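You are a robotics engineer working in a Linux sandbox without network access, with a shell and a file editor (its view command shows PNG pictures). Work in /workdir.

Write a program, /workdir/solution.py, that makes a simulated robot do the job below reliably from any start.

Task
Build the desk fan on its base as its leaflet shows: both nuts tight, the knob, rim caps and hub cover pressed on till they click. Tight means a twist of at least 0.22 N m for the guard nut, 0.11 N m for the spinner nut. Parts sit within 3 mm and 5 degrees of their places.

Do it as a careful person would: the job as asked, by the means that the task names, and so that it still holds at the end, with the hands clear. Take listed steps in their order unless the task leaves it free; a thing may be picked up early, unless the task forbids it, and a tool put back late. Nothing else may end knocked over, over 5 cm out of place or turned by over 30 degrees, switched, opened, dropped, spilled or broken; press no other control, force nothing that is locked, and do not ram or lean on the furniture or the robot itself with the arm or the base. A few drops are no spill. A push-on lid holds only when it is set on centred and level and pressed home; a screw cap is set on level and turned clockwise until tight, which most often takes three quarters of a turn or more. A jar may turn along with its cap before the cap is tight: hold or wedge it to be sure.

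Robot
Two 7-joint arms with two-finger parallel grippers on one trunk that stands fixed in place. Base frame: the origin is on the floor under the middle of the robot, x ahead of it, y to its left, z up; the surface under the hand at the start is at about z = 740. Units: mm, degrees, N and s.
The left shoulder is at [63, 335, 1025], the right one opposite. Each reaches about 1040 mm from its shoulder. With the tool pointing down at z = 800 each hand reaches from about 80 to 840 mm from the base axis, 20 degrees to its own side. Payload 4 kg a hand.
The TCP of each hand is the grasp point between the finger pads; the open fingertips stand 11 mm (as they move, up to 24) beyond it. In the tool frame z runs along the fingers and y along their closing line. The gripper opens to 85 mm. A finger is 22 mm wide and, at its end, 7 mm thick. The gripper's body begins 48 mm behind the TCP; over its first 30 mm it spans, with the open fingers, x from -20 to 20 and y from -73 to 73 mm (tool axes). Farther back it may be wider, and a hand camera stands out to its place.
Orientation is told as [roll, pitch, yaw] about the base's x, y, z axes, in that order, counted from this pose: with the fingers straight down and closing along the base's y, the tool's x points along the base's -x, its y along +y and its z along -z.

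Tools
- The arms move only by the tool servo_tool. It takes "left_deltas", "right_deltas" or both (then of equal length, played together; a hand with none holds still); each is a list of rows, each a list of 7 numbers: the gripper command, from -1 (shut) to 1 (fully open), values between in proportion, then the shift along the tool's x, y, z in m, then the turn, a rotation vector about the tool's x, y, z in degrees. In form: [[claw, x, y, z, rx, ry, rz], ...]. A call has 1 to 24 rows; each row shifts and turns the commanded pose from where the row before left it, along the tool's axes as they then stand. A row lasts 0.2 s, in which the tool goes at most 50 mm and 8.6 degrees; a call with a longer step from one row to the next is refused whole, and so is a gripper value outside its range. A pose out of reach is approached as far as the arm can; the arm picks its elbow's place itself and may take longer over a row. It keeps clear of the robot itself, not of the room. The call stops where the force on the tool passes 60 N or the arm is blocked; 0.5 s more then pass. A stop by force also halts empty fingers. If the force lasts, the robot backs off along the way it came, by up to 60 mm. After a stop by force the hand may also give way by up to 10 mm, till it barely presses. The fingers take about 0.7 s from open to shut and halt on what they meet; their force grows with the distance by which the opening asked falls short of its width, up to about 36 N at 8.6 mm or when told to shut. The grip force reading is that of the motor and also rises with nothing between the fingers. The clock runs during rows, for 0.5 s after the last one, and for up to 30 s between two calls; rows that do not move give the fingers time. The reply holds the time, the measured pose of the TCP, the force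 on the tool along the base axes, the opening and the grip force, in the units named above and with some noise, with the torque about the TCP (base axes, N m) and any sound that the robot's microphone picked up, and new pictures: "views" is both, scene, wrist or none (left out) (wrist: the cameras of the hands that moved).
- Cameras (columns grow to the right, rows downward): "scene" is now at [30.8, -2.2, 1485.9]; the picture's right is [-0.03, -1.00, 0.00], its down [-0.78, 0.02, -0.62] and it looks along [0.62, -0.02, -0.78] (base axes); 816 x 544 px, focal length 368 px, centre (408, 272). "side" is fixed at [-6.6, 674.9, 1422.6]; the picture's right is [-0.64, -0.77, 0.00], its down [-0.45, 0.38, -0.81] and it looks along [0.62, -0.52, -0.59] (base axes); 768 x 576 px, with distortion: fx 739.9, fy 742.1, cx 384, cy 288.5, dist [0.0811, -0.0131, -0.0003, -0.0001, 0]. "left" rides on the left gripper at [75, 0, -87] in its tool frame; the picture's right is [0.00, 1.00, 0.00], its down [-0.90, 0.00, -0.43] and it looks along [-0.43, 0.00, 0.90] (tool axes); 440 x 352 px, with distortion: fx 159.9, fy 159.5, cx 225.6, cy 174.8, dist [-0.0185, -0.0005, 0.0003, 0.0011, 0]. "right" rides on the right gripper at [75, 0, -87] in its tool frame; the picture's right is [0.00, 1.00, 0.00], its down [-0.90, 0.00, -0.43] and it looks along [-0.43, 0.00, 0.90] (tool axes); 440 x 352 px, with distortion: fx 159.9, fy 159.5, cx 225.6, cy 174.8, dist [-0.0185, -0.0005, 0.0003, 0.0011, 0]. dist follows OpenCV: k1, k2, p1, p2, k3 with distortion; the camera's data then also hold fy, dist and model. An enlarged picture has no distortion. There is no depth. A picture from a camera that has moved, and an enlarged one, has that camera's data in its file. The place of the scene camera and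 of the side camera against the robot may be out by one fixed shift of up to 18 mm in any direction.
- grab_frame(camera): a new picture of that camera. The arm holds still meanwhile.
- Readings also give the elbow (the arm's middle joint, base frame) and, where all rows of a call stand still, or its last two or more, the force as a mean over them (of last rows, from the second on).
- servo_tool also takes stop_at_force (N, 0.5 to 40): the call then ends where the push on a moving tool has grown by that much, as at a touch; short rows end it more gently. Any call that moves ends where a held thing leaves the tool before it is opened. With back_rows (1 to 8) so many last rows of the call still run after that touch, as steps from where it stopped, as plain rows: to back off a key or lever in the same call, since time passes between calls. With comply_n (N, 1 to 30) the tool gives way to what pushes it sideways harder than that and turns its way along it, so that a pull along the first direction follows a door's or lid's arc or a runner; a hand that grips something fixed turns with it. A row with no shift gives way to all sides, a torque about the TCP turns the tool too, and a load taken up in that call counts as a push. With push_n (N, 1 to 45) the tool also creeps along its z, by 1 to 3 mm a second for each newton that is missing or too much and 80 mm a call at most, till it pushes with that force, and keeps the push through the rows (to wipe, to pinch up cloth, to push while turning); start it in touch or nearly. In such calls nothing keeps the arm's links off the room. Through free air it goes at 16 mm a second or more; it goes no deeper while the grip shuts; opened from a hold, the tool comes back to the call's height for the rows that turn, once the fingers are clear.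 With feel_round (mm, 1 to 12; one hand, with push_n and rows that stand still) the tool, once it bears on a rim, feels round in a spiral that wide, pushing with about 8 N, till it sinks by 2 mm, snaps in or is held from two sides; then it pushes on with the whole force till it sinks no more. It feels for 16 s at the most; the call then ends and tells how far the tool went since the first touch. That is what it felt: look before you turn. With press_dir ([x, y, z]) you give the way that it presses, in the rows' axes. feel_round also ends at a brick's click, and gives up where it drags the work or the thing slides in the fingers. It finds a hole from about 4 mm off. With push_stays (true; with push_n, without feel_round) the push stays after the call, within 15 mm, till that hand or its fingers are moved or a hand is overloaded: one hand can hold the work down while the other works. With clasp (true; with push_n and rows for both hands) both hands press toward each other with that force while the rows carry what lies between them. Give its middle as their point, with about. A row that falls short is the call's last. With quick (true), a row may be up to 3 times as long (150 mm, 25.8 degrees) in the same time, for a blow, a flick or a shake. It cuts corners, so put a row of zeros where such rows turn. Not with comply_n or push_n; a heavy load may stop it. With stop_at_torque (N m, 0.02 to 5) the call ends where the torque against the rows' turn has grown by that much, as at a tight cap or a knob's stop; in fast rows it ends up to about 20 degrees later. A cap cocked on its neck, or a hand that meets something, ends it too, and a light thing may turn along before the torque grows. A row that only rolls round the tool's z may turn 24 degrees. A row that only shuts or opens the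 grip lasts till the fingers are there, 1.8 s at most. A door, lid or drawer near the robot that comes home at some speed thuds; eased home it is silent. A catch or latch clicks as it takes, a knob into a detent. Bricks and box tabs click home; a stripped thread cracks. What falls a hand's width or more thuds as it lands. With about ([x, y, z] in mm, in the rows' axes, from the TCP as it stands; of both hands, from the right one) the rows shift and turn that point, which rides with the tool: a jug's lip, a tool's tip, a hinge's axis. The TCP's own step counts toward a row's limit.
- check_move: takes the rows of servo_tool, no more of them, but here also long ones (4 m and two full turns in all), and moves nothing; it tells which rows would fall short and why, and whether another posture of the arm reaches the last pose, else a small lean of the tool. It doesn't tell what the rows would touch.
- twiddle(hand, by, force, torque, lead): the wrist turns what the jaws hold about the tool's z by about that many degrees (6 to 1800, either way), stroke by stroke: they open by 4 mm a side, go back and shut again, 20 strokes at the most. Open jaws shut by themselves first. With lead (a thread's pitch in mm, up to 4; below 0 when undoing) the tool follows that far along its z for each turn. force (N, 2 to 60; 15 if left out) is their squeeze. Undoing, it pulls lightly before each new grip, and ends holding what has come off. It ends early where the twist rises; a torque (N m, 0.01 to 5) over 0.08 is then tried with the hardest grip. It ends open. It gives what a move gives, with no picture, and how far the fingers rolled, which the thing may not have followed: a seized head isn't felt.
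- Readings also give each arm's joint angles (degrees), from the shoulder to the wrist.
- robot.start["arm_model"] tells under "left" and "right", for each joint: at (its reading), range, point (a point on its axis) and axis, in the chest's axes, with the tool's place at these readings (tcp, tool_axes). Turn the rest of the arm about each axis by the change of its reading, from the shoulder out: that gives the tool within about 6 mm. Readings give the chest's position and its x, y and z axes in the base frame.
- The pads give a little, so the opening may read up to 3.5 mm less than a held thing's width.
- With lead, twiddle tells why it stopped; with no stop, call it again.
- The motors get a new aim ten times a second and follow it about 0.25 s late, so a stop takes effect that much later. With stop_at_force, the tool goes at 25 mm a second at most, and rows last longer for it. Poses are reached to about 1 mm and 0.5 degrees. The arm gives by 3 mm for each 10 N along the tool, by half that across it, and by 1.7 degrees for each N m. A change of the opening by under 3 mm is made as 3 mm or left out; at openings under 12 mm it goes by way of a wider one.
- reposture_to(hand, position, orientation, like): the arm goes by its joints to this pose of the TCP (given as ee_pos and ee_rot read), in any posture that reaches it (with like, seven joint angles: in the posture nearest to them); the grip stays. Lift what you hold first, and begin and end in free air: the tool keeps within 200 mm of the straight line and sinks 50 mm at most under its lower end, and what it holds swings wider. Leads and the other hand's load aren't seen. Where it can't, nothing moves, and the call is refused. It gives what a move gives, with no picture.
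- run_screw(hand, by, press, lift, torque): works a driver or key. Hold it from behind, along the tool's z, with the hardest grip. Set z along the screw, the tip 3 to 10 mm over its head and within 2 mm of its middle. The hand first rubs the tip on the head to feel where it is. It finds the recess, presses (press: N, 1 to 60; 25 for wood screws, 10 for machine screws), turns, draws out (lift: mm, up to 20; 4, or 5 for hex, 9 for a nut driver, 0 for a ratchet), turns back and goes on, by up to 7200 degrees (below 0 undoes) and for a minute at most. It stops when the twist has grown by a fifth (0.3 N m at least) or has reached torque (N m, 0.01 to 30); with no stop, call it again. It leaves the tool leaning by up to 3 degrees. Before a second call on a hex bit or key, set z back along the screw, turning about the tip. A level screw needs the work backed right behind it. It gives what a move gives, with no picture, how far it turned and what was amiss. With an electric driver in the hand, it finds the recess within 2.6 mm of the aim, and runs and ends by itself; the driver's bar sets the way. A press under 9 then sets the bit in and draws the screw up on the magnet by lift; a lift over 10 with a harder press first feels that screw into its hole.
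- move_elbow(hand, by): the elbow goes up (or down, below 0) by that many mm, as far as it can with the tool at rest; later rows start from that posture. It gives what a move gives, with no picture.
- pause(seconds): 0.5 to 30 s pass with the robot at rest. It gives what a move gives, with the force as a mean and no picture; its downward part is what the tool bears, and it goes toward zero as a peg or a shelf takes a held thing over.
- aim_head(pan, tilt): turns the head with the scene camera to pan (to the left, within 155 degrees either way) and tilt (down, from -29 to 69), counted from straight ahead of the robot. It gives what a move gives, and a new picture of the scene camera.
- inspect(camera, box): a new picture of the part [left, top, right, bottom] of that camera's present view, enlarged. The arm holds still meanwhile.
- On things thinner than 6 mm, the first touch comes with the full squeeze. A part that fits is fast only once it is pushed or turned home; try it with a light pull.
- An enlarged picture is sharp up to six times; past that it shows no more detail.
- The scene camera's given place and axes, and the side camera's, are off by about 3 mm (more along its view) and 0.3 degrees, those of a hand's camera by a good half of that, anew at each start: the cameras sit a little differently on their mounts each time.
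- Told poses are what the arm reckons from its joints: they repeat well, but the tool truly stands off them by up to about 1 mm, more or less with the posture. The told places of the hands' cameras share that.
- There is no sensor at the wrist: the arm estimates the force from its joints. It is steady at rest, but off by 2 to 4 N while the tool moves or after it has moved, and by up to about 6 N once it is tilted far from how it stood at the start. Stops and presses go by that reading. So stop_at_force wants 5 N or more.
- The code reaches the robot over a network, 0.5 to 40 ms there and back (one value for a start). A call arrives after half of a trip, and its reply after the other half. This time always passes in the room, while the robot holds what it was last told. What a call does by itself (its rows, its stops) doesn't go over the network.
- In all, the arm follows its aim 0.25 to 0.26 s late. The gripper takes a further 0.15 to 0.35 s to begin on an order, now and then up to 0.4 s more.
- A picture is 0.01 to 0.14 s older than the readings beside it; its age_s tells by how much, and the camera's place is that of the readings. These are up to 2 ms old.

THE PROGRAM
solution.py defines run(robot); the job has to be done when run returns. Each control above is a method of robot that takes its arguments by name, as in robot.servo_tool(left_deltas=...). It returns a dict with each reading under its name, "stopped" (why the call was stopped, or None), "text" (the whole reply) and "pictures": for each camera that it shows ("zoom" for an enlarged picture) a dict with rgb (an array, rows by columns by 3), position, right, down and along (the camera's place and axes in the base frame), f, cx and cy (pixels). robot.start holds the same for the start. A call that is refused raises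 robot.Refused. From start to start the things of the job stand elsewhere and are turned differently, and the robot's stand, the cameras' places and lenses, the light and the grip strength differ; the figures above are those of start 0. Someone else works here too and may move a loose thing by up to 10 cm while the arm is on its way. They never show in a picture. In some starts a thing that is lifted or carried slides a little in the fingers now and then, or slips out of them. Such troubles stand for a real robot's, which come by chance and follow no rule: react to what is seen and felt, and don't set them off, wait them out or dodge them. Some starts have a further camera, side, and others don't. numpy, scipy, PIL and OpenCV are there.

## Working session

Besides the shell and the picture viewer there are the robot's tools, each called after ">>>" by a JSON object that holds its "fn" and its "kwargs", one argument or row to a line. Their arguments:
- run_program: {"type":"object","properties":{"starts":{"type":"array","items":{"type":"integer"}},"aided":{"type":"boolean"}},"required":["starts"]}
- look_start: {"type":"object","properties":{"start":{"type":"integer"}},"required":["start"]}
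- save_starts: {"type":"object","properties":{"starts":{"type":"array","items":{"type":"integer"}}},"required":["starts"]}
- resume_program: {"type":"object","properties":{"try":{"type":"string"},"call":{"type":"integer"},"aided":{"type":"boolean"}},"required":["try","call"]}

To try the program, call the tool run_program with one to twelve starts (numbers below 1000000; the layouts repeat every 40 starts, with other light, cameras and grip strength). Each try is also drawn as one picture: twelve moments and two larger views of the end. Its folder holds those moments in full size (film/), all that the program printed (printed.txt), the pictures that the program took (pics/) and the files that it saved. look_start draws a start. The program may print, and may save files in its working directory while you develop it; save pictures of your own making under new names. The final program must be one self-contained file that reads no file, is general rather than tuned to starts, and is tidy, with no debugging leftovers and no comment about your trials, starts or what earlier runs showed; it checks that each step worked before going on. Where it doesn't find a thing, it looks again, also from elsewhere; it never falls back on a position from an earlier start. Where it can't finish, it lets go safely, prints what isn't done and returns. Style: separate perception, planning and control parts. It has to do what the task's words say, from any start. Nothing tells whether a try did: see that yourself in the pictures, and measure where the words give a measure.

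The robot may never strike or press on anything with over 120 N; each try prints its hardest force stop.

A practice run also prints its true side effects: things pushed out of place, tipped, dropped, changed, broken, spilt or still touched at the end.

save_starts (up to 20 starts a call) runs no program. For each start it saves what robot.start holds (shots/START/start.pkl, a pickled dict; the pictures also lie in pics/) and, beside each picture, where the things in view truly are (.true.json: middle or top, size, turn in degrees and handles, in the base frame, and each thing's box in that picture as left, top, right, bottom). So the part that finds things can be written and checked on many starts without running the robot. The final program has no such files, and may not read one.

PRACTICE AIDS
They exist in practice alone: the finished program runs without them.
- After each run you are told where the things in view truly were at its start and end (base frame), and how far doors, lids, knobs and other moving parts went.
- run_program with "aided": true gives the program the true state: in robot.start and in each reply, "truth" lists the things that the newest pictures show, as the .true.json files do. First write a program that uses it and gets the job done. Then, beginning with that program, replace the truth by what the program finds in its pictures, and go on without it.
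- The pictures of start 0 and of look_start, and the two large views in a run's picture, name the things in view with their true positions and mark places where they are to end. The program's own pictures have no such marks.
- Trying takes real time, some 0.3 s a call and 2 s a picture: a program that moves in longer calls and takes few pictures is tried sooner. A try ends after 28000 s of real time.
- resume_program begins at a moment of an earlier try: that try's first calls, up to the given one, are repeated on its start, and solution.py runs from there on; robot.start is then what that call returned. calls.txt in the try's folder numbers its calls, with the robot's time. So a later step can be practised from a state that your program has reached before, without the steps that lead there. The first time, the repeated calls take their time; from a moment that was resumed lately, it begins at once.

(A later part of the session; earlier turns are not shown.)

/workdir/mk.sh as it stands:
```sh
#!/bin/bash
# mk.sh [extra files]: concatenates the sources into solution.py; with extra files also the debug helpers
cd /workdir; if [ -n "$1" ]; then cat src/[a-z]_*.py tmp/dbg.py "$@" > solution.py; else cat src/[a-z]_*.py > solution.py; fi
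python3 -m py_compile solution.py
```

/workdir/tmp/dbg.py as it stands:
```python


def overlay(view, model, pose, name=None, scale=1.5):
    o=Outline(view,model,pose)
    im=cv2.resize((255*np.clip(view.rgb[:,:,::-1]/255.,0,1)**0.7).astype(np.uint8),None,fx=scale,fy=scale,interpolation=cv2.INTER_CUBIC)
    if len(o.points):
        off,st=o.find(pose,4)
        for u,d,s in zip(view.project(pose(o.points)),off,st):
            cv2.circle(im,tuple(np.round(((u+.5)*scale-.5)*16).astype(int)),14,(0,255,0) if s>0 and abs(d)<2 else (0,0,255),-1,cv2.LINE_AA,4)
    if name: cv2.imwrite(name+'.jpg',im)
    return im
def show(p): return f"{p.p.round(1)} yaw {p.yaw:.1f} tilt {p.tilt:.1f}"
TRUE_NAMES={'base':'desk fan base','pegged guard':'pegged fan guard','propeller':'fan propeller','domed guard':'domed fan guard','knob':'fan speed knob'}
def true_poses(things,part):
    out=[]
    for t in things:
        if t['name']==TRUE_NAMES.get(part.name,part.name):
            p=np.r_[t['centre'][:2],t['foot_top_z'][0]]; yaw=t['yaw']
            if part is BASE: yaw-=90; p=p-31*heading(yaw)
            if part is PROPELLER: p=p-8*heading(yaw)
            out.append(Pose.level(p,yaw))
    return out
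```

```bash
cd /workdir && cat src/h_control.py
```

```text
# ============================================================================
# Control: the robot's tools behind a small interface
# ============================================================================

ROW_SHIFT, ROW_TURN, ROW_ROLL, MAX_ROWS = 45.0, 8.0, 22.0, 24
GENTLY = 12.0                                    # mm a row, near things
STROKE_ROWS = 11
STROKE_FEED = STROKE_ROWS * ROW_ROLL / 360       # the threads have a pitch of 1 mm
TOUCH = 7.0


class Trouble(Exception):
    """A step did not go as it should."""


def row_motion(row):
    """The motion that a row asks for. The robot takes rows to 0.1 mm and 0.01 degrees."""
    return Pose(1000 * np.array(row[1:4]), turn(row[4:]))


class Link:
    """The robot with its newest readings, and the count of the clicks that it has heard."""

    def __init__(self, robot):
        self.robot, self.reading, self.clicks = robot, dict(robot.start), 0

    def call(self, tool, **arguments):
        try:
            reply = getattr(self.robot, tool)(**arguments)
        except self.robot.Refused as refusal:
            raise Trouble(f"{tool} was refused: {refusal}") from None
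        self.reading.update(reply)
        self.clicks += any(word in str(reply.get("heard")) for word in ("snap", "click"))
        return reply


class Camera:
    """One camera: takes enlarged pictures of places in the room."""

    def __init__(self, link, name):
        self.link, self.name = link, name
        self.whole = link.robot.start["pictures"][name]
        self.mount, self.gains = Pose(), np.ones(3)

    def pose(self):
        return camera_pose(self.whole)

    def screens(self):
        return []

    def view(self, picture):
        return View(picture, self.mount, self.gains, self.screens())

    def look(self, points=None):
        """A view that just holds these points, or all that the camera sees."""
        size = np.array(self.whole["rgb"].shape[1::-1])
        low, high = np.zeros(2), size.astype(float)
        if points is not None:
            local = (self.pose() @ self.mount).inverse()(points)
            pixels = (local[:, :2] / np.maximum(local[:, 2:], 10) * self.whole["f"]
                      + [self.whole["cx"], self.whole["cy"]])
            pixels = np.clip(pixels, 0, size)
            span = size * np.clip((np.ptp(pixels, axis=0) / size).max(), 1 / 6, 1)
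            low = np.clip((pixels.min(0) + pixels.max(0) - span) / 2, 0, size - span)
            high = low + span
        box = [int(round(v)) for v in (*low, *high)]
        return self.view(self.link.call("inspect", camera=self.name, box=box)["pictures"]["zoom"])


class HeadCamera(Camera):

    def aim(self, pan, tilt):
        self.whole = self.link.call("aim_head", pan=pan, tilt=tilt)["pictures"]["scene"]


class HandCamera(Camera):

    def __init__(self, link, arm):
        super().__init__(link, arm.side)
        self.arm = arm
        self.in_tool = arm.pose.inverse() @ camera_pose(self.whole)

    def pose(self):
        return self.arm.pose @ self.in_tool

    def screens(self):
        return [(hand_solids(self.arm.opening), self.arm.pose)]


class Arm:
    """One arm: straight moves of its tool, its gripper, and its camera."""

    def __init__(self, link, side):
        self.link, self.side = link, side
        model = link.robot.start["arm_model"][side]
        self.reach = Reach(model, np.array(link.reading["chest position"]))
        self.wrist_sense = -np.sign(np.dot(model["axis"][6], model["tool_axes"][2]))
        self.claw, self.aim = 1.0, self.pose
        self.held, self.grasp = None, None
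        self.camera = HandCamera(link, self)

    def read(self, name):
        return np.array(self.link.reading[f"{self.side}_{name}"], float)

    @property
    def pose(self):
        attitude = Rotation.from_euler("xyz", self.read("ee_rot"), degrees=True).as_matrix()
        return Pose(self.read("ee_pos"), attitude @ FINGERS_DOWN)

    @property
    def opening(self):
        return float(self.read("gripper_width"))

    @property
    def push(self):
        return float(self.read("wrist_force")[2])

    @property
    def wrist(self):
        """The last joint's angle, counted the way the tool's yaw is."""
        return float(self.wrist_sense * self.read("joint angles")[6])

    @property
    def lean(self):
        return 180 - self.aim.tilt

    @property
    def swivel(self):
        """How far the elbow has swung from the top."""
        joints = self.read("joint angles")
        return abs(joints[2]) if joints[1] > 0 else 180.0

    @property
    def is_gripping(self):
        """Whether something keeps the fingers wider than they were told."""
        return self.opening > (self.claw + 1) * 42.5 + 2.0

    def holds(self, part):
        return abs(self.opening - part.width) < 2.0

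    def _yaw_change(self, target):
        """The way round to the target's yaw that keeps the last joint within its range."""
        change = wrap(yaw_and_tilt(target)[0] - yaw_and_tilt(self.aim)[0])
        outward = self.reach.outward
        swing = wrap(bearing(outward(target.p)) - bearing(outward(self.aim.p)))
        if abs(change) < 10 and abs(swing) < 10:
            return change
        return min((change - 360, change, change + 360), key=lambda c: abs(self.wrist + c - swing))

    def rows_to(self, target, step=ROW_SHIFT):
        start = self.aim
        (yaw, tilt), (_, end_tilt) = yaw_and_tilt(start), yaw_and_tilt(target)
        change = self._yaw_change(target)
        count = int(np.ceil(max(np.linalg.norm(target.p - start.p) / step, 1e-3,
                                (abs(change) + np.linalg.norm(end_tilt - tilt)) / ROW_TURN)))
        rows, before = [], start
        for share in np.arange(1, count + 1) / count:
            pose = Pose(start.p + share * (target.p - start.p),
                        turn(tilt + share * (end_tilt - tilt)) @ turn(UP * (yaw + share * change))
                        @ FINGERS_DOWN)
            change_in_tool = before.inverse() @ pose
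            rows.append([self.claw, *np.round(change_in_tool.p / 1000, 4),
                         *np.round(rotvec_of(change_in_tool.R), 2)])
            before = before @ row_motion(rows[-1])
        return rows

    def play(self, rows, **options):
        """Runs rows; gives the reason for a stop, or None."""
        for first in range(0, len(rows), MAX_ROWS):
            batch = [[float(v) for v in row] for row in rows[first:first + MAX_ROWS]]
            reply = self.link.call("servo_tool", **{f"{self.side}_deltas": batch}, **options)
            if reply["stopped"]:
                self.aim = self.pose
                return reply["stopped"]
            for row in batch:
                self.aim = self.aim @ row_motion(row)
        return None

    def still(self, count=1):
        return [[self.claw, 0, 0, 0, 0, 0, 0]] * count

    def move(self, target, step=ROW_SHIFT):
        """A move through free air that has to arrive, with whatever the hand holds.

        Each arrival also draws the aim toward the reading, so that the two do not drift apart.
        """
        for _ in range(3):
            stopped = self.play(self.rows_to(target, step) + self.still())
            if stopped:
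                raise Trouble(f"the {self.side} arm was stopped: {stopped}")
            if self.held and not self.is_gripping:
                raise Trouble(f"the {self.held.name} has left the fingers")
            miss = np.r_[self.pose.p - target.p, rotvec_of(self.pose.R @ target.R.T)]
            arrived = np.linalg.norm(miss[:3]) < 1.6 and np.linalg.norm(miss[3:]) < 1.0
            self.aim = self.aim.nudged(miss * (0.4 if arrived else 0.9))
            if arrived:
                return
        if np.linalg.norm(miss[:3]) > 4 or np.linalg.norm(miss[3:]) > 2:
            raise Trouble(f"the {self.side} arm does not reach {target.p.round()}")

    def rise(self, z=TRAVEL_Z, step=ROW_SHIFT):
        if self.aim.p[2] < z - 1:
            self.move(self.reach.above(self.aim, z), step)

    def is_over(self, target):
        return (np.linalg.norm((target.p - self.aim.p)[:2]) < 20
                and abs(self._yaw_change(target)) < 15)

    def travel(self, target):
        """Up, across over everything on the table, and down to the target."""
        if not self.is_over(target):
            self.rise()
            if self.swivel > 80 and self.lean < 2:
                self.right_elbow()
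            if target.p[2] < TRAVEL_Z - 1:
                self.move(self.reach.above(target, TRAVEL_Z))
        self.move(target, GENTLY if target.p[2] < TRAVEL_Z - 1 else ROW_SHIFT)

    def right_elbow(self):
        """High up, brings the elbow back on top: swung far round, it limits the reach."""
        self.rise(REST_Z)
        like = self.reach.elbow_up(self.aim.p) + [float(self.read("joint angles")[6])]
        try:
            self.link.call("reposture_to", hand=self.side, position=self.read("ee_pos").tolist(),
                           orientation=self.read("ee_rot").tolist(), like=like)
        except Trouble:
            self.link.call("move_elbow", hand=self.side, by=200)
        self.aim = self.pose

    def park(self):
        rest = self.reach.over(np.array([400, 480 * np.sign(self.reach.shoulder[1]), 0]), REST_Z)
        if np.linalg.norm(self.aim.p - rest.p) > 5:
            self.travel(rest)
            if self.swivel > 25:
                self.right_elbow()

    def feel(self, target, force=TOUCH, step=4.0):
        """Moves toward the target till something is touched; tells whether it was."""
        return self.play(self.rows_to(target, step), stop_at_force=force) is not None

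    def lower(self, target, forces, low_enough, step=4.0):
        """Feels down to the target. Stopped above a height, it goes on with the next force."""
        for force in forces:
            touched = self.feel(target, force, step)
            if not touched or self.pose.p[2] < low_enough:
                break
        return touched

    def is_caught(self):
        """Eases off and pulls lightly: tells whether the held part is fast on something."""
        self.play(self.rows_to(self.pose.shifted(UP * 2.5), 2.5) + self.still())
        start = self.aim
        if not self.feel(start.shifted(UP * 10), 6, step=1.5):
            return False
        self.play(self.rows_to(start, 2.5))
        return True

    def pull_free(self):
        """A long, steady pull on a held part that sticks. It is let go if it does not come."""
        start = self.aim
        for _ in range(30):
            risen = min(self.pose.p[2] - start.p[2], 10)
            self.play(self.rows_to(start.shifted(UP * (risen + 10)), 2) + self.still(15))
            if self.pose.p[2] > start.p[2] + 17:
                return
        self.play(self.rows_to(start, 2))
        self.let_go(self.held)
        raise Trouble("a part does not come off the tray")

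    def _push_down(self, rows, force, **options):
        self.play(self.still(rows), push_n=force, press_dir=(-UP @ self.aim.R).tolist(), **options)
        self.aim = self.pose

    def bear_down(self, force):
        """Pushes straight down, and keeps that up while the other hand works."""
        self._push_down(8, force, push_stays=True)

    def feel_round(self):
        """With the held part on the brink of its seat, feels round till it sinks."""
        self._push_down(2, 8, feel_round=3)

    def set_opening(self, opening):
        """The opening that the fingers take with the next rows."""
        self.claw = float(np.clip(opening / 42.5 - 1, -1, 1))

    def grip(self, opening):
        self.set_opening(opening)
        self.play(self.still())

    def let_go(self, part):
        self.held = None
        self.grip(part.width + FINGER_ROOM)

    def stroke_yaw(self):
        """The yaw from which a stroke stays in the middle of the last joint's range."""
        return yaw_and_tilt(self.aim)[0] + STROKE_ROWS * ROW_ROLL / 2 - self.wrist

    def stroke(self, width, feed):
        """A light grip turns a nut clockwise and follows it down; the open jaws turn back."""
        sinks = np.diff(np.round(np.linspace(0, feed, STROKE_ROWS + 1) / 1000, 4))
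        self.set_opening(width - 3)
        rows = self.still() + [[self.claw, 0, 0, sink, 0, 0, ROW_ROLL] for sink in sinks]
        self.set_opening(width + FINGER_ROOM)
        rows += self.still() + [[self.claw, 0, 0, 0, 0, 0, -ROW_ROLL]] * STROKE_ROWS
        stopped = self.play(rows)
        if stopped:
            raise Trouble(f"the {self.side} arm was stopped: {stopped}")

    def twiddle(self, by, torque):
        """Turns a nut on with the wrist's own strokes; tells whether it came to a stop."""
        reply = self.link.call("twiddle", hand=self.side, by=by, torque=torque, lead=1.0)
        self.aim = self.pose
        self.set_opening(self.opening)
        return bool(reply["stopped"])
```

```bash
cd /workdir && cat src/z_job.py
```

```text
# ============================================================================
# The job
# ============================================================================

ATTEMPTS = 8
TABLE_CORNERS = np.array([(x, y, TABLE_Z) for x in (250, 880) for y in (-620, 620)])
SPOTTING_ORDER = (REAR_GUARD, DOME, PROPELLER, HUB_COVER, GUARD_NUT, KNOB, SPINNER, RIM_CAP)
SEARCH_STATIONS = np.array([(420, 400), (660, 400), (660, 130), (420, 130),
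                            (420, -130), (660, -130), (660, -400), (420, -400)])
PRESS_DEPTHS = range(8, 42, 3)
HARDEST_PRESS = 50.0
STEADYING_PUSH, TRAY_PUSH = 15.0, 45.0


class Job:

    def __init__(self, robot):
        self.link = Link(robot)
        self.arms = [Arm(self.link, side) for side in ("left", "right")]
        self.head = HeadCamera(self.link, "scene")
        self.world = World()
        self.steps, self.pan, self.surveyed = list(LEAFLET), 0, False
        self.clicks_before, self.presses = 0, 0

    def other(self, arm):
        return self.arms[arm is self.arms[0]]

    def nearest_arm(self, point):
        """The nearer arm, unless the point is too close under its shoulder."""
        return min(self.arms, key=lambda arm: (arm.reach.distance(point) < CRAMPED,
                                               arm.reach.distance(point)))

    # ---- Looking round

    def overview(self):
        for arm in self.arms:
            arm.park()
        self.head.aim(self.pan, 53)
        picture = self.head.look(TABLE_CORNERS).picture
        self.head.gains = colour_gains(self.head.view(picture),
                                       plan_points(TABLE_Z)[70:290:4, 70:-70:4].reshape(-1, 3))
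        return self.head.view(picture)

    def missing(self, part):
        """How many of a part are still to be fitted, but are not known to lie anywhere."""
        return sum(step.part is part for step in self.steps) - len(self.world.loose_ones(part))

    def pending(self):
        """The next part, as it would stand on its seat."""
        return [(step.part, self.world.seat(step, step.rest)) for step in self.steps[:1]]

    def fan_model(self):
        """The fan so far. Its next part hides some of it: in the fingers, or maybe on its seat."""
        world = self.world
        held = [(arm.held, arm.pose @ arm.grasp) for arm in self.arms if arm.held]
        maybe = [(part, world.fan.inverse() @ pose) for part, pose in self.pending() if not held]
        return Model(world.built, held, maybe)

    def known(self):
        """What may hide a loose part, or be mistaken for one."""
        return self.world.parts() + [seated for seated in self.pending() if seated[0].radius < 30]

    def spot_loose(self, view):
        """Takes stock of the parts that are still to be fitted."""
        world = self.world
        spotter, world.loose = Spotter(view, world.table), []
        for part in SPOTTING_ORDER:
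            mirages = [thing.pose.p for thing in world.mirages if thing.part.upright is part]
            spots = spotter.spot(part, self.known(), self.missing(part), mirages)
            world.loose += [Thing(part, spot) for spot in spots]

    def survey(self):
        view = self.overview()
        table = Table(view)
        if table.covers(self.world.table):
            self.world.table = table
        try:
            self.find_fan(self.head)
        except Trouble:
            self.watch_fan(self.nearest_arm(self.world.fan.p))
        self.spot_loose(view)

    def look_for(self, arm, part):
        """One more of a part in the view of a hand's camera: on the table, or on other things."""
        world, view = self.world, arm.camera.look()
        others = [thing.pose.p for thing in world.loose_ones(part)]
        for relief in (None, world.relief()):
            for spot in Spotter(view, world.table, relief).spot(part, self.known(), 3, others):
                close = arm.camera.look(part.bounds(spot, 22))
                stance, pose, support = locate_loose(close, part, spot, world.parts())
                if support > ENOUGH:
                    return Thing(stance, pose)
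        return None

    def search(self, part):
        """Looks for one more of a part with the hands' cameras: round the fan, then all over."""
        tour = [(self.world.fan.p, roll) for roll in (0, 110, -110)]
        for station, roll in tour + [(np.r_[spot, TABLE_Z], 0) for spot in SEARCH_STATIONS]:
            arm = self.nearest_arm(station)
            self.other(arm).park()
            arm.set_opening(85)
            arm.travel(arm.reach.over(station, TRAVEL_Z + 30, roll))
            thing = self.look_for(arm, part)
            if thing:
                return self.world.loose.append(thing)

    def find_fan(self, camera):
        """Measures the fan where it stood, else within a hand's breadth of there."""
        world = self.world
        for reach, turned in ((10, 4), (130, 40)):
            view = camera.look(world.fan_bounds(reach))
            pose, support = locate(view, self.fan_model(), world.fan, reach, turns_of(BASE, turned))
            if support > ENOUGH:
                world.fan = pose
                return view
        raise Trouble("the fan is not in sight")

    def watch_fan(self, arm):
        self.other(arm).park()
        arm.travel(arm.reach.over(self.world.fan.p, TRAVEL_Z))
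        return self.find_fan(arm.camera)

    # ---- Getting ready

    def find_base(self):
        """Finds the base from the head, then sets the head camera's place right by a hand's."""
        world, head = self.world, self.head
        view = self.overview()
        world.table = Table(view)
        for spot in Spotter(view, world.table).spot(BASE, [], 2):
            close = head.look(BASE.bounds(spot))
            world.fan, support = locate_base(close, spot)
            if support > ENOUGH:
                break
        else:
            self.pan = 15 if self.pan <= 0 else -15
            raise Trouble("the base is not in sight")
        from_head, _ = fit_pose([close], Model.of(BASE), world.fan, (30, 30, 30, 0.3, 0.3, 4))

        arm = self.nearest_arm(world.fan.p)
        arm.travel(arm.reach.over(world.fan.p, TRAVEL_Z, 90))
        self.balance_colours(arm)
        seen = arm.camera.look(BASE.bounds(world.fan, 30))
        world.fan, support = locate(seen, Model.of(BASE), world.fan, 32, turns_of(BASE, 4))
        if support < ENOUGH:
            raise Trouble("the base is not where the head camera saw it")
        head.mount = head.mount.shifted((world.fan.p - from_head.p) @ close.told.R)
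        view = head.view(view.picture)
        world.table = Table(view)
        self.spot_loose(view)
        self.surveyed = True

    def balance_colours(self, arm):
        bare = plan_points(TABLE_Z)[grown(self.world.table.bare, -20)]
        near = np.linalg.norm(bare - arm.pose.p, axis=1) < 550
        arm.camera.gains = colour_gains(arm.camera.look(), bare[near][::4])

    def draw_base_near(self):
        """Carries the base just clear of the table to where both hands can work on it."""
        world = self.world
        shift = plan_base_shift(world, [arm.reach for arm in self.arms])
        if not shift.any():
            return
        arm, base = self.nearest_arm(world.fan.p), Thing(BASE, world.fan)
        goal = world.fan.p + shift
        self.take(arm, base)
        arm.play(arm.rows_to(arm.aim.shifted(UP * 9), 3))    # stretched out, the arm sags under it
        arm.move(arm.aim.shifted(goal - base.pose.p), 10)
        arm.feel(arm.aim.shifted(-UP * 10), step=2)
        world.fan = Pose.level(goal, base.pose.yaw)
        arm.let_go(BASE)
        arm.rise(step=GENTLY)

    def calibrate(self, arm):
        """Finds how a hand's camera sits, from views of the base from both sides."""
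        world, views, places = self.world, [], []
        self.other(arm).park()
        for roll, back in ((90, 0), (-90, 0), (-90, 45)):
            arm.travel(arm.reach.over(world.fan.p, 945, roll) @ Pose((back, 0, 0)))
            if not views:
                self.balance_colours(arm)
            views.append(self.find_fan(arm.camera))
            views.append(arm.camera.look(world.fan(
                [heading(a) * 45 + UP * z for a in range(0, 360, 30) for z in (100, 150)])))
            places.append(world.fan.p)
        if np.ptp(places, axis=0).max() > 16:
            raise Trouble("the base has moved between two pictures")
        arm.camera.mount, world.fan = fit_mount(views, Model.of(BASE), world.fan)

    # ---- Taking a part

    def look_down(self, arm, thing, grip, height):
        """Hovers over a grip and measures the thing there, and the stance that it has."""
        part = thing.part
        arm.set_opening(part.width + FINGER_ROOM)
        arm.travel(arm.reach.above(grip, height))
        view = arm.camera.look(part.bounds(thing.pose, 22))
        if part is BASE:
            pose, support = locate(view, Model.of(part), thing.pose, 18, turns_of(part, 4))
        else:
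            part, pose, support = locate_loose(view, part, thing.pose, self.world.parts(but=thing))
        if support < ENOUGH:
            self.world.mirages.append(thing)
            raise Trouble(f"the {part.name} is not where it was")
        thing.part, thing.pose = part, pose

    def line_up(self, arm, thing, offset):
        """Brings the open hand over a thing, and gives the tool pose that takes it."""
        self.look_down(arm, thing, plan_grip(self.world, arm.reach, thing, offset), TRAVEL_Z)
        for _ in range(3):
            part, pose = thing.part, thing.pose
            grip = plan_grip(self.world, arm.reach, thing, offset)
            self.look_down(arm, thing, grip, max(HOVER_Z, pose.p[2] + part.height + 48))
            period = 360 if part.fallen else part.period
            turned = wrap(thing.pose.yaw - pose.yaw, period) if period else 0.0
            if thing.part is part and abs(turned) < 20:
                return Pose.level(thing.pose.p, turned) @ grip.shifted(-pose.p)
        raise Trouble(f"it is not clear how the {thing.part.name} lies")

    def take(self, arm, thing, offset=0.0):
        """Closes the fingers on a thing where it stands."""
        grip, part = self.line_up(arm, thing, offset), thing.part
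        arm.move(arm.reach.above(grip, arm.aim.p[2]))
        low_enough = grip.p[2] + part.spare
        if arm.lower(grip, (TOUCH, TOUCH + 3), low_enough):
            arm.move(arm.aim.shifted(UP * 1.0))
        if arm.pose.p[2] > low_enough + 1.5:
            self.world.misses.append(grip)
            raise Trouble(f"the fingers met something on their way to the {part.name}")
        arm.grip(0)
        if not arm.holds(part):
            self.world.misses.append(grip)
            arm.let_go(part)
            raise Trouble(f"the fingers did not get the {part.name}")
        arm.held, arm.grasp = part, expected_grasp(arm.pose, thing)

    def set_down(self, arm):
        """Sets what a hand holds on a clear spot of the table, and lets go."""
        arm.rise(step=GENTLY)
        tool, thing = plan_setting_down(self.world, arm.reach, arm.held, arm.grasp, arm.pose.p)
        arm.travel(tool.shifted(UP * 40))
        arm.lower(tool.shifted(-UP * 6), (TOUCH, TOUCH + 3), tool.p[2] + 10)
        arm.let_go(arm.held)
        self.world.loose.append(thing)
        arm.move(arm.aim.shifted(UP * 45), GENTLY)
        return thing

    def bear_on(self, helper, tool, force):
        """One hand holds something down with its shut fingers."""
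        helper.set_opening(0)
        helper.travel(tool.shifted(UP * 30))
        helper.lower(tool.shifted(-UP * 4), (6, 9), tool.p[2] + 14, step=2)
        if not -4 < helper.pose.p[2] - tool.p[2] < 16:
            raise Trouble("what is to be held down is not felt")
        helper.bear_down(force)

    def fetch(self, arm, thing, step):
        """Lifts a loose part. One that has fallen over or may lie askew is first stood level."""
        world, helper = self.world, self.other(arm)
        for _ in range(6):
            helper.park()
            wedged, offset = world.is_wedged(thing), plan_offset(world, arm.reach, step)
            if wedged:
                grip = plan_grip(world, arm.reach, thing, offset)
                arm.park()
                self.bear_on(helper, plan_tray_hold(world, helper.reach, thing, grip), TRAY_PUSH)
            self.take(arm, thing, offset)
            if wedged:
                arm.pull_free()
            world.loose.remove(thing)
            self.clicks_before, self.presses = self.link.clicks, 0
            arm.rise(max(HOVER_Z, arm.aim.p[2] + 60), GENTLY)
            helper.park()
            if world.stands_level(thing):
                return
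            thing = self.set_down(arm)
        raise Trouble(f"the {step.part.name} does not stand level")

    # ---- Fitting a part

    def check_grasp(self, arm):
        """Measures how the held part sits in the fingers; tells whether it is seen there."""
        expected = arm.pose @ arm.grasp
        view = arm.camera.look(arm.held.bounds(expected, 14))
        pose, support = locate_held(view, arm.held, expected, self.world.fan_parts())
        if support > ENOUGH:
            arm.grasp = arm.pose.inverse() @ pose
        return support > ENOUGH

    def check_seat(self, arm, step):
        """Measures the fan from close by a step's seat."""
        world = self.world
        view = arm.camera.look(step.part.bounds(world.seat(step, step.rest - 12), 40))
        pose, support = locate(view, self.fan_model(), world.fan, 5, spread=SLIDING)
        if support > ENOUGH:
            world.fan = pose
        else:
            self.find_fan(arm.camera)

    def insert(self, arm, step, tool_at):
        """Feels the held part down from over its seat; tells whether it has entered."""
        def foot():
            return (arm.pose @ arm.grasp).p[2] - TABLE_Z

        def lower(forces):
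            goal = arm.aim.shifted(UP * (tool_at(step.rest - 3).p[2] - arm.aim.p[2]))
            arm.lower(goal, forces, tool_at(step.rest + 1.8).p[2], step=2.5)

        lower((6, 9))
        if foot() > step.sunk and step.part.radius < 30:
            self.check_grasp(arm)
        if step.sunk < foot() < step.mouth + 3:
            arm.feel_round()
            lower((6,))
        return arm.holds(step.part) and (foot() < step.sunk or arm.is_caught())

    def put_on(self, arm, step):
        """Lowers the held part onto its seat and lets it go there."""
        world, part = self.world, step.part
        turned, _ = plan_placing(world, arm.reach, part, arm.grasp, world.seat(step, step.rest))

        def tool_at(height):
            return world.seat(step, height) @ turned @ arm.grasp.inverse()

        for _ in range(2):
            arm.travel(plan_lookout(arm.reach, part, arm.grasp, tool_at(step.rest), arm.aim.p))
            self.find_fan(arm.camera)
            if part.radius < 30:
                arm.travel(tool_at(step.mouth + 22))
            if not self.check_grasp(arm):
                raise Trouble(f"the {part.name} is not seen in the fingers")
            if part.radius < 30:
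                self.check_seat(arm, step)
            arm.travel(tool_at(step.mouth + 6))
            if self.insert(arm, step, tool_at):
                arm.let_go(part)
                arm.rise(TABLE_Z + step.mouth + part.height + 45, GENTLY)
                return
            arm.rise(step=GENTLY)
        raise Trouble(f"the {part.name} does not go onto its seat")

    def on_seat(self, arm, step):
        """The pose of a step's part if it is on its seat. A guard askew there counts as loose."""
        world, part = self.world, step.part
        if step.clicks and self.clicked():
            return world.seat(step, step.home)
        yaw, seat = yaw_and_tilt(arm.aim)[0], world.seat(step, step.rest).p
        if part.radius > 30:
            arm.travel(arm.reach.over(seat, TRAVEL_Z, yaw=yaw))
            view = self.find_fan(arm.camera)
        else:
            arm.travel(arm.reach.over(seat, seat[2] + part.height + 65, yaw=yaw))
            self.find_fan(arm.camera)
            self.check_seat(arm, step)
            view = arm.camera.look(part.bounds(world.seat(step, step.rest), 20))
        low, high = (world.seat(step, height) for height in
                     (step.home, step.sunk if step.clicks else step.rest))
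        pose, support = locate_seated(view, part, low, high, world.fan_parts())
        if (support > SURELY and np.linalg.norm((pose.p - low.p)[:2]) < 3 and pose.tilt < 2.5
                and low.p[2] - 3 < pose.p[2] < high.p[2] + 3):
            return pose
        if support > ENOUGH and part.period:
            world.loose = [thing for thing in world.loose if thing.part is not part]
            world.loose.append(Thing(part, pose))
        return None

    def press(self, arm, step):
        """Presses on a part with shut fingers, harder and harder till it clicks."""
        world = self.world
        top = world.seat(step, step.rest).p + UP * (step.part.height + fingertip(0))
        highest = top[2] + step.sunk - step.rest + 1
        arm.set_opening(0)
        arm.travel(tool_pose(top + UP * 12, yaw_and_tilt(arm.aim)[0]))
        arm.lower(arm.aim.shifted(-UP * 18), (6, 9), top[2] + 3, step=2)
        touch, clicks = arm.pose, self.link.clicks
        if not top[2] - 4 < touch.p[2] < highest:
            raise Trouble(f"the {step.part.name} is not felt on its seat")
        way = plan_press_way(world, arm.reach, step)
        for depth in PRESS_DEPTHS:
            stopped = arm.play(arm.rows_to(touch.shifted(way * depth), 2.5) + arm.still(2))
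            if stopped or self.link.clicks > clicks or arm.push > HARDEST_PRESS:
                break
        arm.play(arm.rows_to(touch.shifted(UP * 2), 4))
        arm.rise(top[2] + 30, GENTLY)

    def steady(self, helper):
        """One hand bears down on the base's plate, so that it does not turn with a nut."""
        self.watch_fan(helper)
        self.bear_on(helper, plan_steadying(self.world, helper.reach), STEADYING_PUSH)

    def screw(self, arm, step, nut):
        """Runs a nut down its thread in long strokes, then tightens it."""
        part = step.part
        tool = tool_pose(nut.p + UP * (part.tips + fingertip(part.width)), arm.stroke_yaw())
        arm.set_opening(part.width + FINGER_ROOM)
        arm.move(Pose(arm.aim.p, tool.R))
        arm.move(Pose([*tool.p[:2], arm.aim.p[2]], tool.R))
        arm.lower(tool, (TOUCH, TOUCH + 3), tool.p[2] + 2)
        if arm.pose.p[2] > tool.p[2] + 2:
            raise Trouble(f"the fingers do not get round the {part.name}")
        to_go = min(nut.p[2] - TABLE_Z, step.rest) - step.home
        for stroke in range(int(max(to_go - 0.3, 0) / STROKE_FEED)):
            arm.stroke(part.width, STROKE_FEED + (stroke == 0))
        stops = 0
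        for _ in range(5):
            if stops < 2:
                stops += arm.twiddle(90 if stops else 540, step.torque)
        arm.let_go(part)
        arm.rise(arm.aim.p[2] + 45, GENTLY)
        if stops < 2:
            raise Trouble(f"the {part.name} does not come tight")

    def clicked(self):
        return self.link.clicks > self.clicks_before

    def press_home(self, arm, step):
        """Makes sure of a push fit: it clicks, or else stays put under the hardest press twice."""
        if not self.clicked():
            self.press(arm, step)
            self.presses += 1
        if not self.clicked() and self.presses < 2:
            raise Trouble(f"the {step.part.name} does not click")

    def loose_part(self, part, again):
        world = self.world
        if again and self.missing(part):
            self.search(part)
        if not world.loose_ones(part):
            raise Trouble(f"no {part.name} is in sight")
        return min(world.loose_ones(part), key=lambda t: np.linalg.norm(t.pose.p - world.fan.p))

    def fit(self, step, again):
        """One step of the leaflet. Once tried before, its part may be on its seat already."""
        world, part = self.world, step.part
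        arm, pose = self.nearest_arm(world.seat(step, 0).p), None
        if again:
            view = self.watch_fan(arm)
            world.fan, _ = locate_turned(view, self.fan_model(), world.fan)
            pose = self.on_seat(arm, step)
        if pose is None:
            thing = self.loose_part(part, again)
            arm = self.nearest_arm(thing.pose.p)
            self.fetch(arm, thing, step)
            self.put_on(arm, step)
        if step.clicks:
            self.press_home(arm, step)
        if step.torque:
            self.steady(self.other(arm))
        pose = self.on_seat(arm, step)
        if pose and step.torque:
            self.screw(arm, step, pose)
            pose = self.on_seat(arm, step)
            arm.park()
            if pose and pose.p[2] > TABLE_Z + step.home + 3:
                raise Trouble(f"the {part.name} is stuck above its seat")
        if pose is None:
            raise Trouble(f"the {part.name} is not on its seat")
        seat = Pose.level(np.r_[pose.p[:2], TABLE_Z + step.home], pose.yaw)
        world.built.append((part, world.fan.inverse() @ seat))

    # ---- The whole

    def release(self, arm):
        """Opens the fingers, unless they hold a part that can be put down elsewhere."""
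        if arm.held is BASE:
            if arm.is_gripping:
                arm.feel(arm.aim.shifted(-UP * 10), step=2)
            base = arm.pose @ arm.grasp
            self.world.fan = Pose.level([*base.p[:2], TABLE_Z], base.yaw)
        elif arm.held and arm.is_gripping:
            return
        arm.held = None
        if arm.is_gripping:
            arm.set_opening(arm.opening + FINGER_ROOM)
        arm.play(arm.still())

    def free_hands(self):
        """Puts down what the hands hold, and takes them clear of everything."""
        for arm in sorted(self.arms, key=lambda arm: arm.lean):
            self.release(arm)
            arm.rise(step=GENTLY)
            if not arm.held:
                arm.park()
        for arm in self.arms:
            if arm.held:
                self.set_down(arm)
                arm.park()

    def persist(self, action):
        """Tries something several times, with a new look round after each trouble."""
        for attempt in range(ATTEMPTS):
            try:
                if attempt:
                    self.free_hands()
                    if self.surveyed:
                        self.survey()
                return action(attempt > 0)
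            except Trouble as trouble:
                print(f"Trouble: {trouble}.")
        raise Trouble("giving up")

    def build(self):
        self.persist(lambda again: self.find_base())
        self.persist(lambda again: self.draw_base_near())
        for arm in reversed(self.arms):
            self.persist(lambda again: self.calibrate(arm))
        while self.steps:
            self.clicks_before, self.presses = self.link.clicks, 0
            self.persist(lambda again: self.fit(self.steps[0], again))
            print(f"Fitted the {self.steps.pop(0).part.name}.")


def run(robot):
    job = Job(robot)
    try:
        job.build()
    except Trouble:
        print("Not done: " + ", ".join(step.part.name for step in job.steps) + ".")
    for _ in range(3):
        try:
            return job.free_hands()
        except Trouble as trouble:
            print(f"Trouble in taking the hands clear: {trouble}.")
```

```bash
cd /workdir && cp -r src bak/src_046 && ./mk.sh tmp/trace.py && cat tmp/trace.py | head -120 && cat tr.sh && df -h /workdir | tail -1 && du -sh runs
```

```text
# ---------------- development trace (never part of the final file)
import os, time, traceback, pickle
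np.set_printoptions(suppress=True, precision=1, linewidth=200)
_T = dict(link=None, n=0)
import builtins
_F = open('trace.txt', 'w', buffering=1)
def _log(*a): builtins.print(f"[{_T['link'].reading['clock']:6.1f} #{_T.get('calls',0)}]", *a, file=_F)
def print(*a):
    _log('>>>', *a)
    if not str(a[0]).startswith('Fitted'): builtins.print(str(a[0])[:110])
def _nm(q): return q.name + ('' if not q.fallen else ' lying' if q is q.upright.lying else ' inverted')
_PARTS = {_nm(r): r for q in (BASE, *SPOTTING_ORDER) for r in (q, q.lying, q.inverted) if r}
def _truth(part, pose):
    tp = true_poses(_T['link'].reading.get('truth') or [], part)
    if not tp: return ''
    t = min(tp, key=lambda t: np.linalg.norm(t.p - pose.p))
    tilt = [u['tilt'] for u in _T['link'].reading['truth'] if u['name'] == TRUE_NAMES.get(part.name, part.name) and np.linalg.norm(np.array(u['centre'][:2]) - t.p[:2]) < 40]
    return f"err {(pose.p - t.p)}" + (f" TRUETILT {tilt[0]}" if tilt and tilt[0] else '') + (f" yaw {wrap(pose.yaw - t.yaw, part.period):.1f}" if part.period else '')
_call = Link.call
def call(self, tool, **kw):
    _T['link'] = self; _T['calls'] = _T.get('calls', 0) + 1
    r = _call(self, tool, **kw)
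    side = 'left' if 'left_deltas' in kw or kw.get('hand') == 'left' else 'right'
    if r.get('stopped') or r.get('heard') or tool == 'twiddle':
        _log('  ', tool, side, 'touch' if 'as much as was asked' in str(r.get('stopped')) else str(r.get('stopped'))[:90], r.get('heard') or '', '| p', np.array(r[side + '_ee_pos']), 'F', np.array(r[side + '_wrist_force']), 'w', r[side + '_gripper_width'], *([r.get('fingers rolled'), r.get('strokes')] if tool == 'twiddle' else []))
    return r
Link.call = call
def _wrap_fit(name):
    f = globals()[name]
    def g(view, what, *a, **k):
        depth = _T.get('depth', 0); _T['depth'] = depth + 1; t0 = time.process_time()
        res = f(view, what, *a, **k); pose, s = res[-2:]
        if name == 'locate_loose': what = res[0]
        _T['depth'] = depth
        if depth == 0:
            model = what if isinstance(what, Model) else Model.of(BASE) if name == 'locate_base' else Model.of(what, a[-1])
            start = what if name == 'locate_base' else a[0]
            part = model.members[0][0]; _T['n'] += 1; tag = f"o{_T['n']:03d}_{name}_{_nm(part).replace(' ', '_')}"
            _log('  ', tag, show(pose), f"s {s:.2f} moved {pose.p - start.p}", _truth(part, pose), f"cpu {time.process_time() - t0:.1f}")
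            overlay(view, model, pose, tag, 1.0)
            if name == 'locate_held':
                fp, fs = fit_pose([view], model, pose, FREE); _log('      free', fp.p - pose.p, f"tilt {fp.tilt:.1f} s {fs:.2f}")
            pickle.dump(dict(name=name, picture=view.picture, pose=(view.pose.p, view.pose.R), gains=view.rgb.sum((0, 1)) / view.picture['rgb'].sum((0, 1)), start=(start.p, start.R), fit=(pose.p, pose.R), support=s,
                members=[(_nm(q), l.p, l.R) for q, l in model.members], maybe=[(_nm(q), l.p, l.R) for q, l in model.maybe], near=[(_nm(q), l.p, l.R) for q, l in model.near], hand=[(h.p, h.R) for _, h in view.screens], truth=_T['link'].reading.get('truth'),
                widths=[_T['link'].reading[k + '_gripper_width'] for k in ('left', 'right')], tools=[_T['link'].reading[k + '_ee_pos'] for k in ('left', 'right')]) | dict(picture={k: v for k, v in view.picture.items() if k != 'rgb'}, png=cv2.imencode('.jpg', view.picture['rgb'], [cv2.IMWRITE_JPEG_QUALITY, 96])[1]), open(tag + '.pkl', 'wb'))
        return res
    globals()[name] = g
for _n in ('locate', 'locate_loose', 'locate_base', 'locate_held', 'locate_seated', 'locate_turned'): _wrap_fit(_n)
def _wrap_method(cls, name, after=None):
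    f = getattr(cls, name)
    def g(self, *a, **k):
        if _T['link'] and not after: _log(name, *[getattr(x, 'side', None) or getattr(getattr(x, 'part', None), 'name', '') for x in a])
        r = f(self, *a, **k)
        if after: after(self, r, *a, **k)
        return r
    setattr(cls, name, g)
for _n in ('find_base', 'draw_base_near', 'calibrate', 'take', 'bear_on', 'set_down', 'put_on', 'press', 'steady', 'screw', 'free_hands', 'survey'): _wrap_method(Job, _n)
_wrap_method(Job, 'calibrate', lambda s, r, arm: _log('   mount', arm.camera.mount.p, rotvec_of(arm.camera.mount.R).round(2).tolist(), show(s.world.fan), _truth(BASE, s.world.fan), 'gains', arm.camera.gains.round(2).tolist()))
_wrap_method(Job, 'find_base', lambda s, r: _log('   head mount', s.head.mount.p))
_wrap_method(Job, 'spot_loose', lambda s, r, v: _log('   loose', [(t.part.name, t.pose.p[:2].round().tolist()) for t in s.world.loose]))
_wrap_method(Job, 'take', lambda s, r, arm, th, *a: _log('   gripped', arm.pose.p, arm.read('ee_rot'), 'w', arm.opening, 'wrist', round(arm.wrist), 'grasp', arm.grasp.p))
_wrap_method(Arm, 'lower', lambda s, r, t, *a, **k: _log('   lowered', s.side, 'touch', r, 'at', s.pose.p - t.p, 'F', s.read('wrist_force'), 'foot', (s.pose @ s.grasp).p - UP * TABLE_Z if s.held else ''))
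_wrap_method(Arm, 'stroke', lambda s, r, *a: _log('   stroke', s.pose.p, 'wrist', round(s.wrist), 'F', s.read('wrist_force'), 'helperF', np.array(s.link.reading[('right' if s.side == 'left' else 'left') + '_wrist_force'])))
_play = Arm.play
def play(self, rows, **o):
    r = _play(self, rows, **o)
    if abs(self.push) > 12 and not r and not o.get('push_stays') and len(rows) > 2 and not getattr(self, 'held', None) is BASE: _log('   push', self.side, self.read('wrist_force'), 'p', self.pose.p)
    return r
Arm.play = play
_move = Arm.move
def move(self, target, *a):
    n = _T.get('calls', 0); rows = len(self.rows_to(target, *a)) + 1
    try: _move(self, target, *a)
    except Trouble:
        _log('   MOVE FAILED', self.side, target.p, self.pose.p - target.p, self.read('joint angles').round(), 'w', self.opening); raise
    if _T['calls'] - n > (rows + 23) // 24: _log('   (move repeated)', self.side, target.p, self.pose.p - target.p, self.read('joint angles').round())
Arm.move = move

_wrap_method(Arm, 'right_elbow', lambda s, r: _log('   right_elbow', s.side, s.pose.p, s.read('joint angles').round()))
_wrap_method(Arm, 'feel_round', lambda s, r: _log('   FELT ROUND', s.side, 'foot', (s.pose @ s.grasp).p - UP * TABLE_Z, s.read('wrist_force'), [l[:200] for l in s.link.reading['text'].splitlines() if not l.startswith(('left', 'right', 'chest', 'head', 'clock'))]))
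_wrap_method(Job, 'search')
_wrap_method(Job, 'look_for', lambda s, r, *a: _log('   look_for', r and (_nm(r.part), r.pose.p)))
_wrap_method(Arm, 'is_caught', lambda s, r: _log('   IS_CAUGHT', r))
_wrap_method(Job, 'set_down', lambda s, r, arm: _log('   set down as', _nm(r.part), r.pose.p, arm.read('ee_rot'), arm.read('joint angles').round()))
def _true_loose(s, r, v):
    _log('   true ', [(t['name'][:9], t['centre'], t['tilt']) for t in s.link.reading.get('truth') or [] if t['name'] in [TRUE_NAMES.get(st.part.name, st.part.name) for st in s.steps[:1]]])
_wrap_method(Job, 'spot_loose', _true_loose)

# ---- state dumps, for resuming
def _pp(p): return None if p is None else (p.p, p.R)
def _dump(job):
    w = job.world; n = _T.get('calls', 0)
    st = dict(start={k: v for k, v in job.link.robot.start.items()}, steps=len(job.steps), fan=_pp(w.fan), built=[(q.name, _pp(l)) for q, l in w.built],
              loose=[(_nm(t.part), _pp(t.pose)) for t in w.loose], table=w.table and dict(vars(w.table)), clicks=job.link.clicks,
              job={k: v for k, v in vars(job).items() if isinstance(v, (int, float, bool))}, whole=job.head.whole,
              cams=[(_pp(c.mount), c.gains) for c in (job.head, job.arms[0].camera, job.arms[1].camera)],
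              arms=[(_pp(a.aim), a.claw, a.held and _nm(a.held), _pp(a.grasp)) for a in job.arms])
    import gzip; pickle.dump(st, gzip.open(f'state_{n}.pkl.gz', 'wb', 1)); _log('   STATE', n)
_free = Job.free_hands
def _free_hands(self):
    _dump(self); return _free(self)
Job.free_hands = _free_hands
_fit = Job.fit
def _fit_step(self, step, again):
    if not again: _dump(self)
    return _fit(self, step, again)
Job.fit = _fit_step
class _Shim:
    def __init__(s, robot, start): s._r, s.start = robot, start
    def __getattr__(s, k): return getattr(s._r, k)
def resumed_job(robot, folder, n):
    import gzip; st = pickle.load(gzip.open(f'/workdir/runs/{folder}/state_{n}.pkl.gz', 'rb'))
    parts = _PARTS; P = lambda t: None if t is None else Pose(*t)
    job = Job(_Shim(robot, st['start'])); w = job.world
    job.link.reading.update(robot.start); job.link.clicks = st['clicks']; _T['link'] = job.link; _T['calls'] = n
    job.steps = job.steps[len(job.steps) - st['steps']:]; vars(job).update(st['job']); job.head.whole = st['whole']
    w.fan = P(st['fan']); w.built = [(parts[q], P(l)) for q, l in st['built']]; w.loose = [Thing(parts[q], P(l)) for q, l in st['loose']]
    if st['table']: w.table = Table.__new__(Table); vars(w.table).update(st['table'])
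#!/bin/bash
# tr.sh RUN_DIR [from-pattern] [lines]: compact trace
sed -n "/${2:-.}/,\$p" /workdir/runs/$1/trace.txt | grep -v "stroke\|servo_tool [a-z]* touch\|  free \|  push " | sed 's/ cpu .*//; s/  */ /g; s/\[ /[/g; s/_locate//; s/ tilt 0.[01] / /' | cut -c1-170 | head -${3:-60}
/dev/vda        252G  5.3G   76G   7% /
3.7G	runs
```

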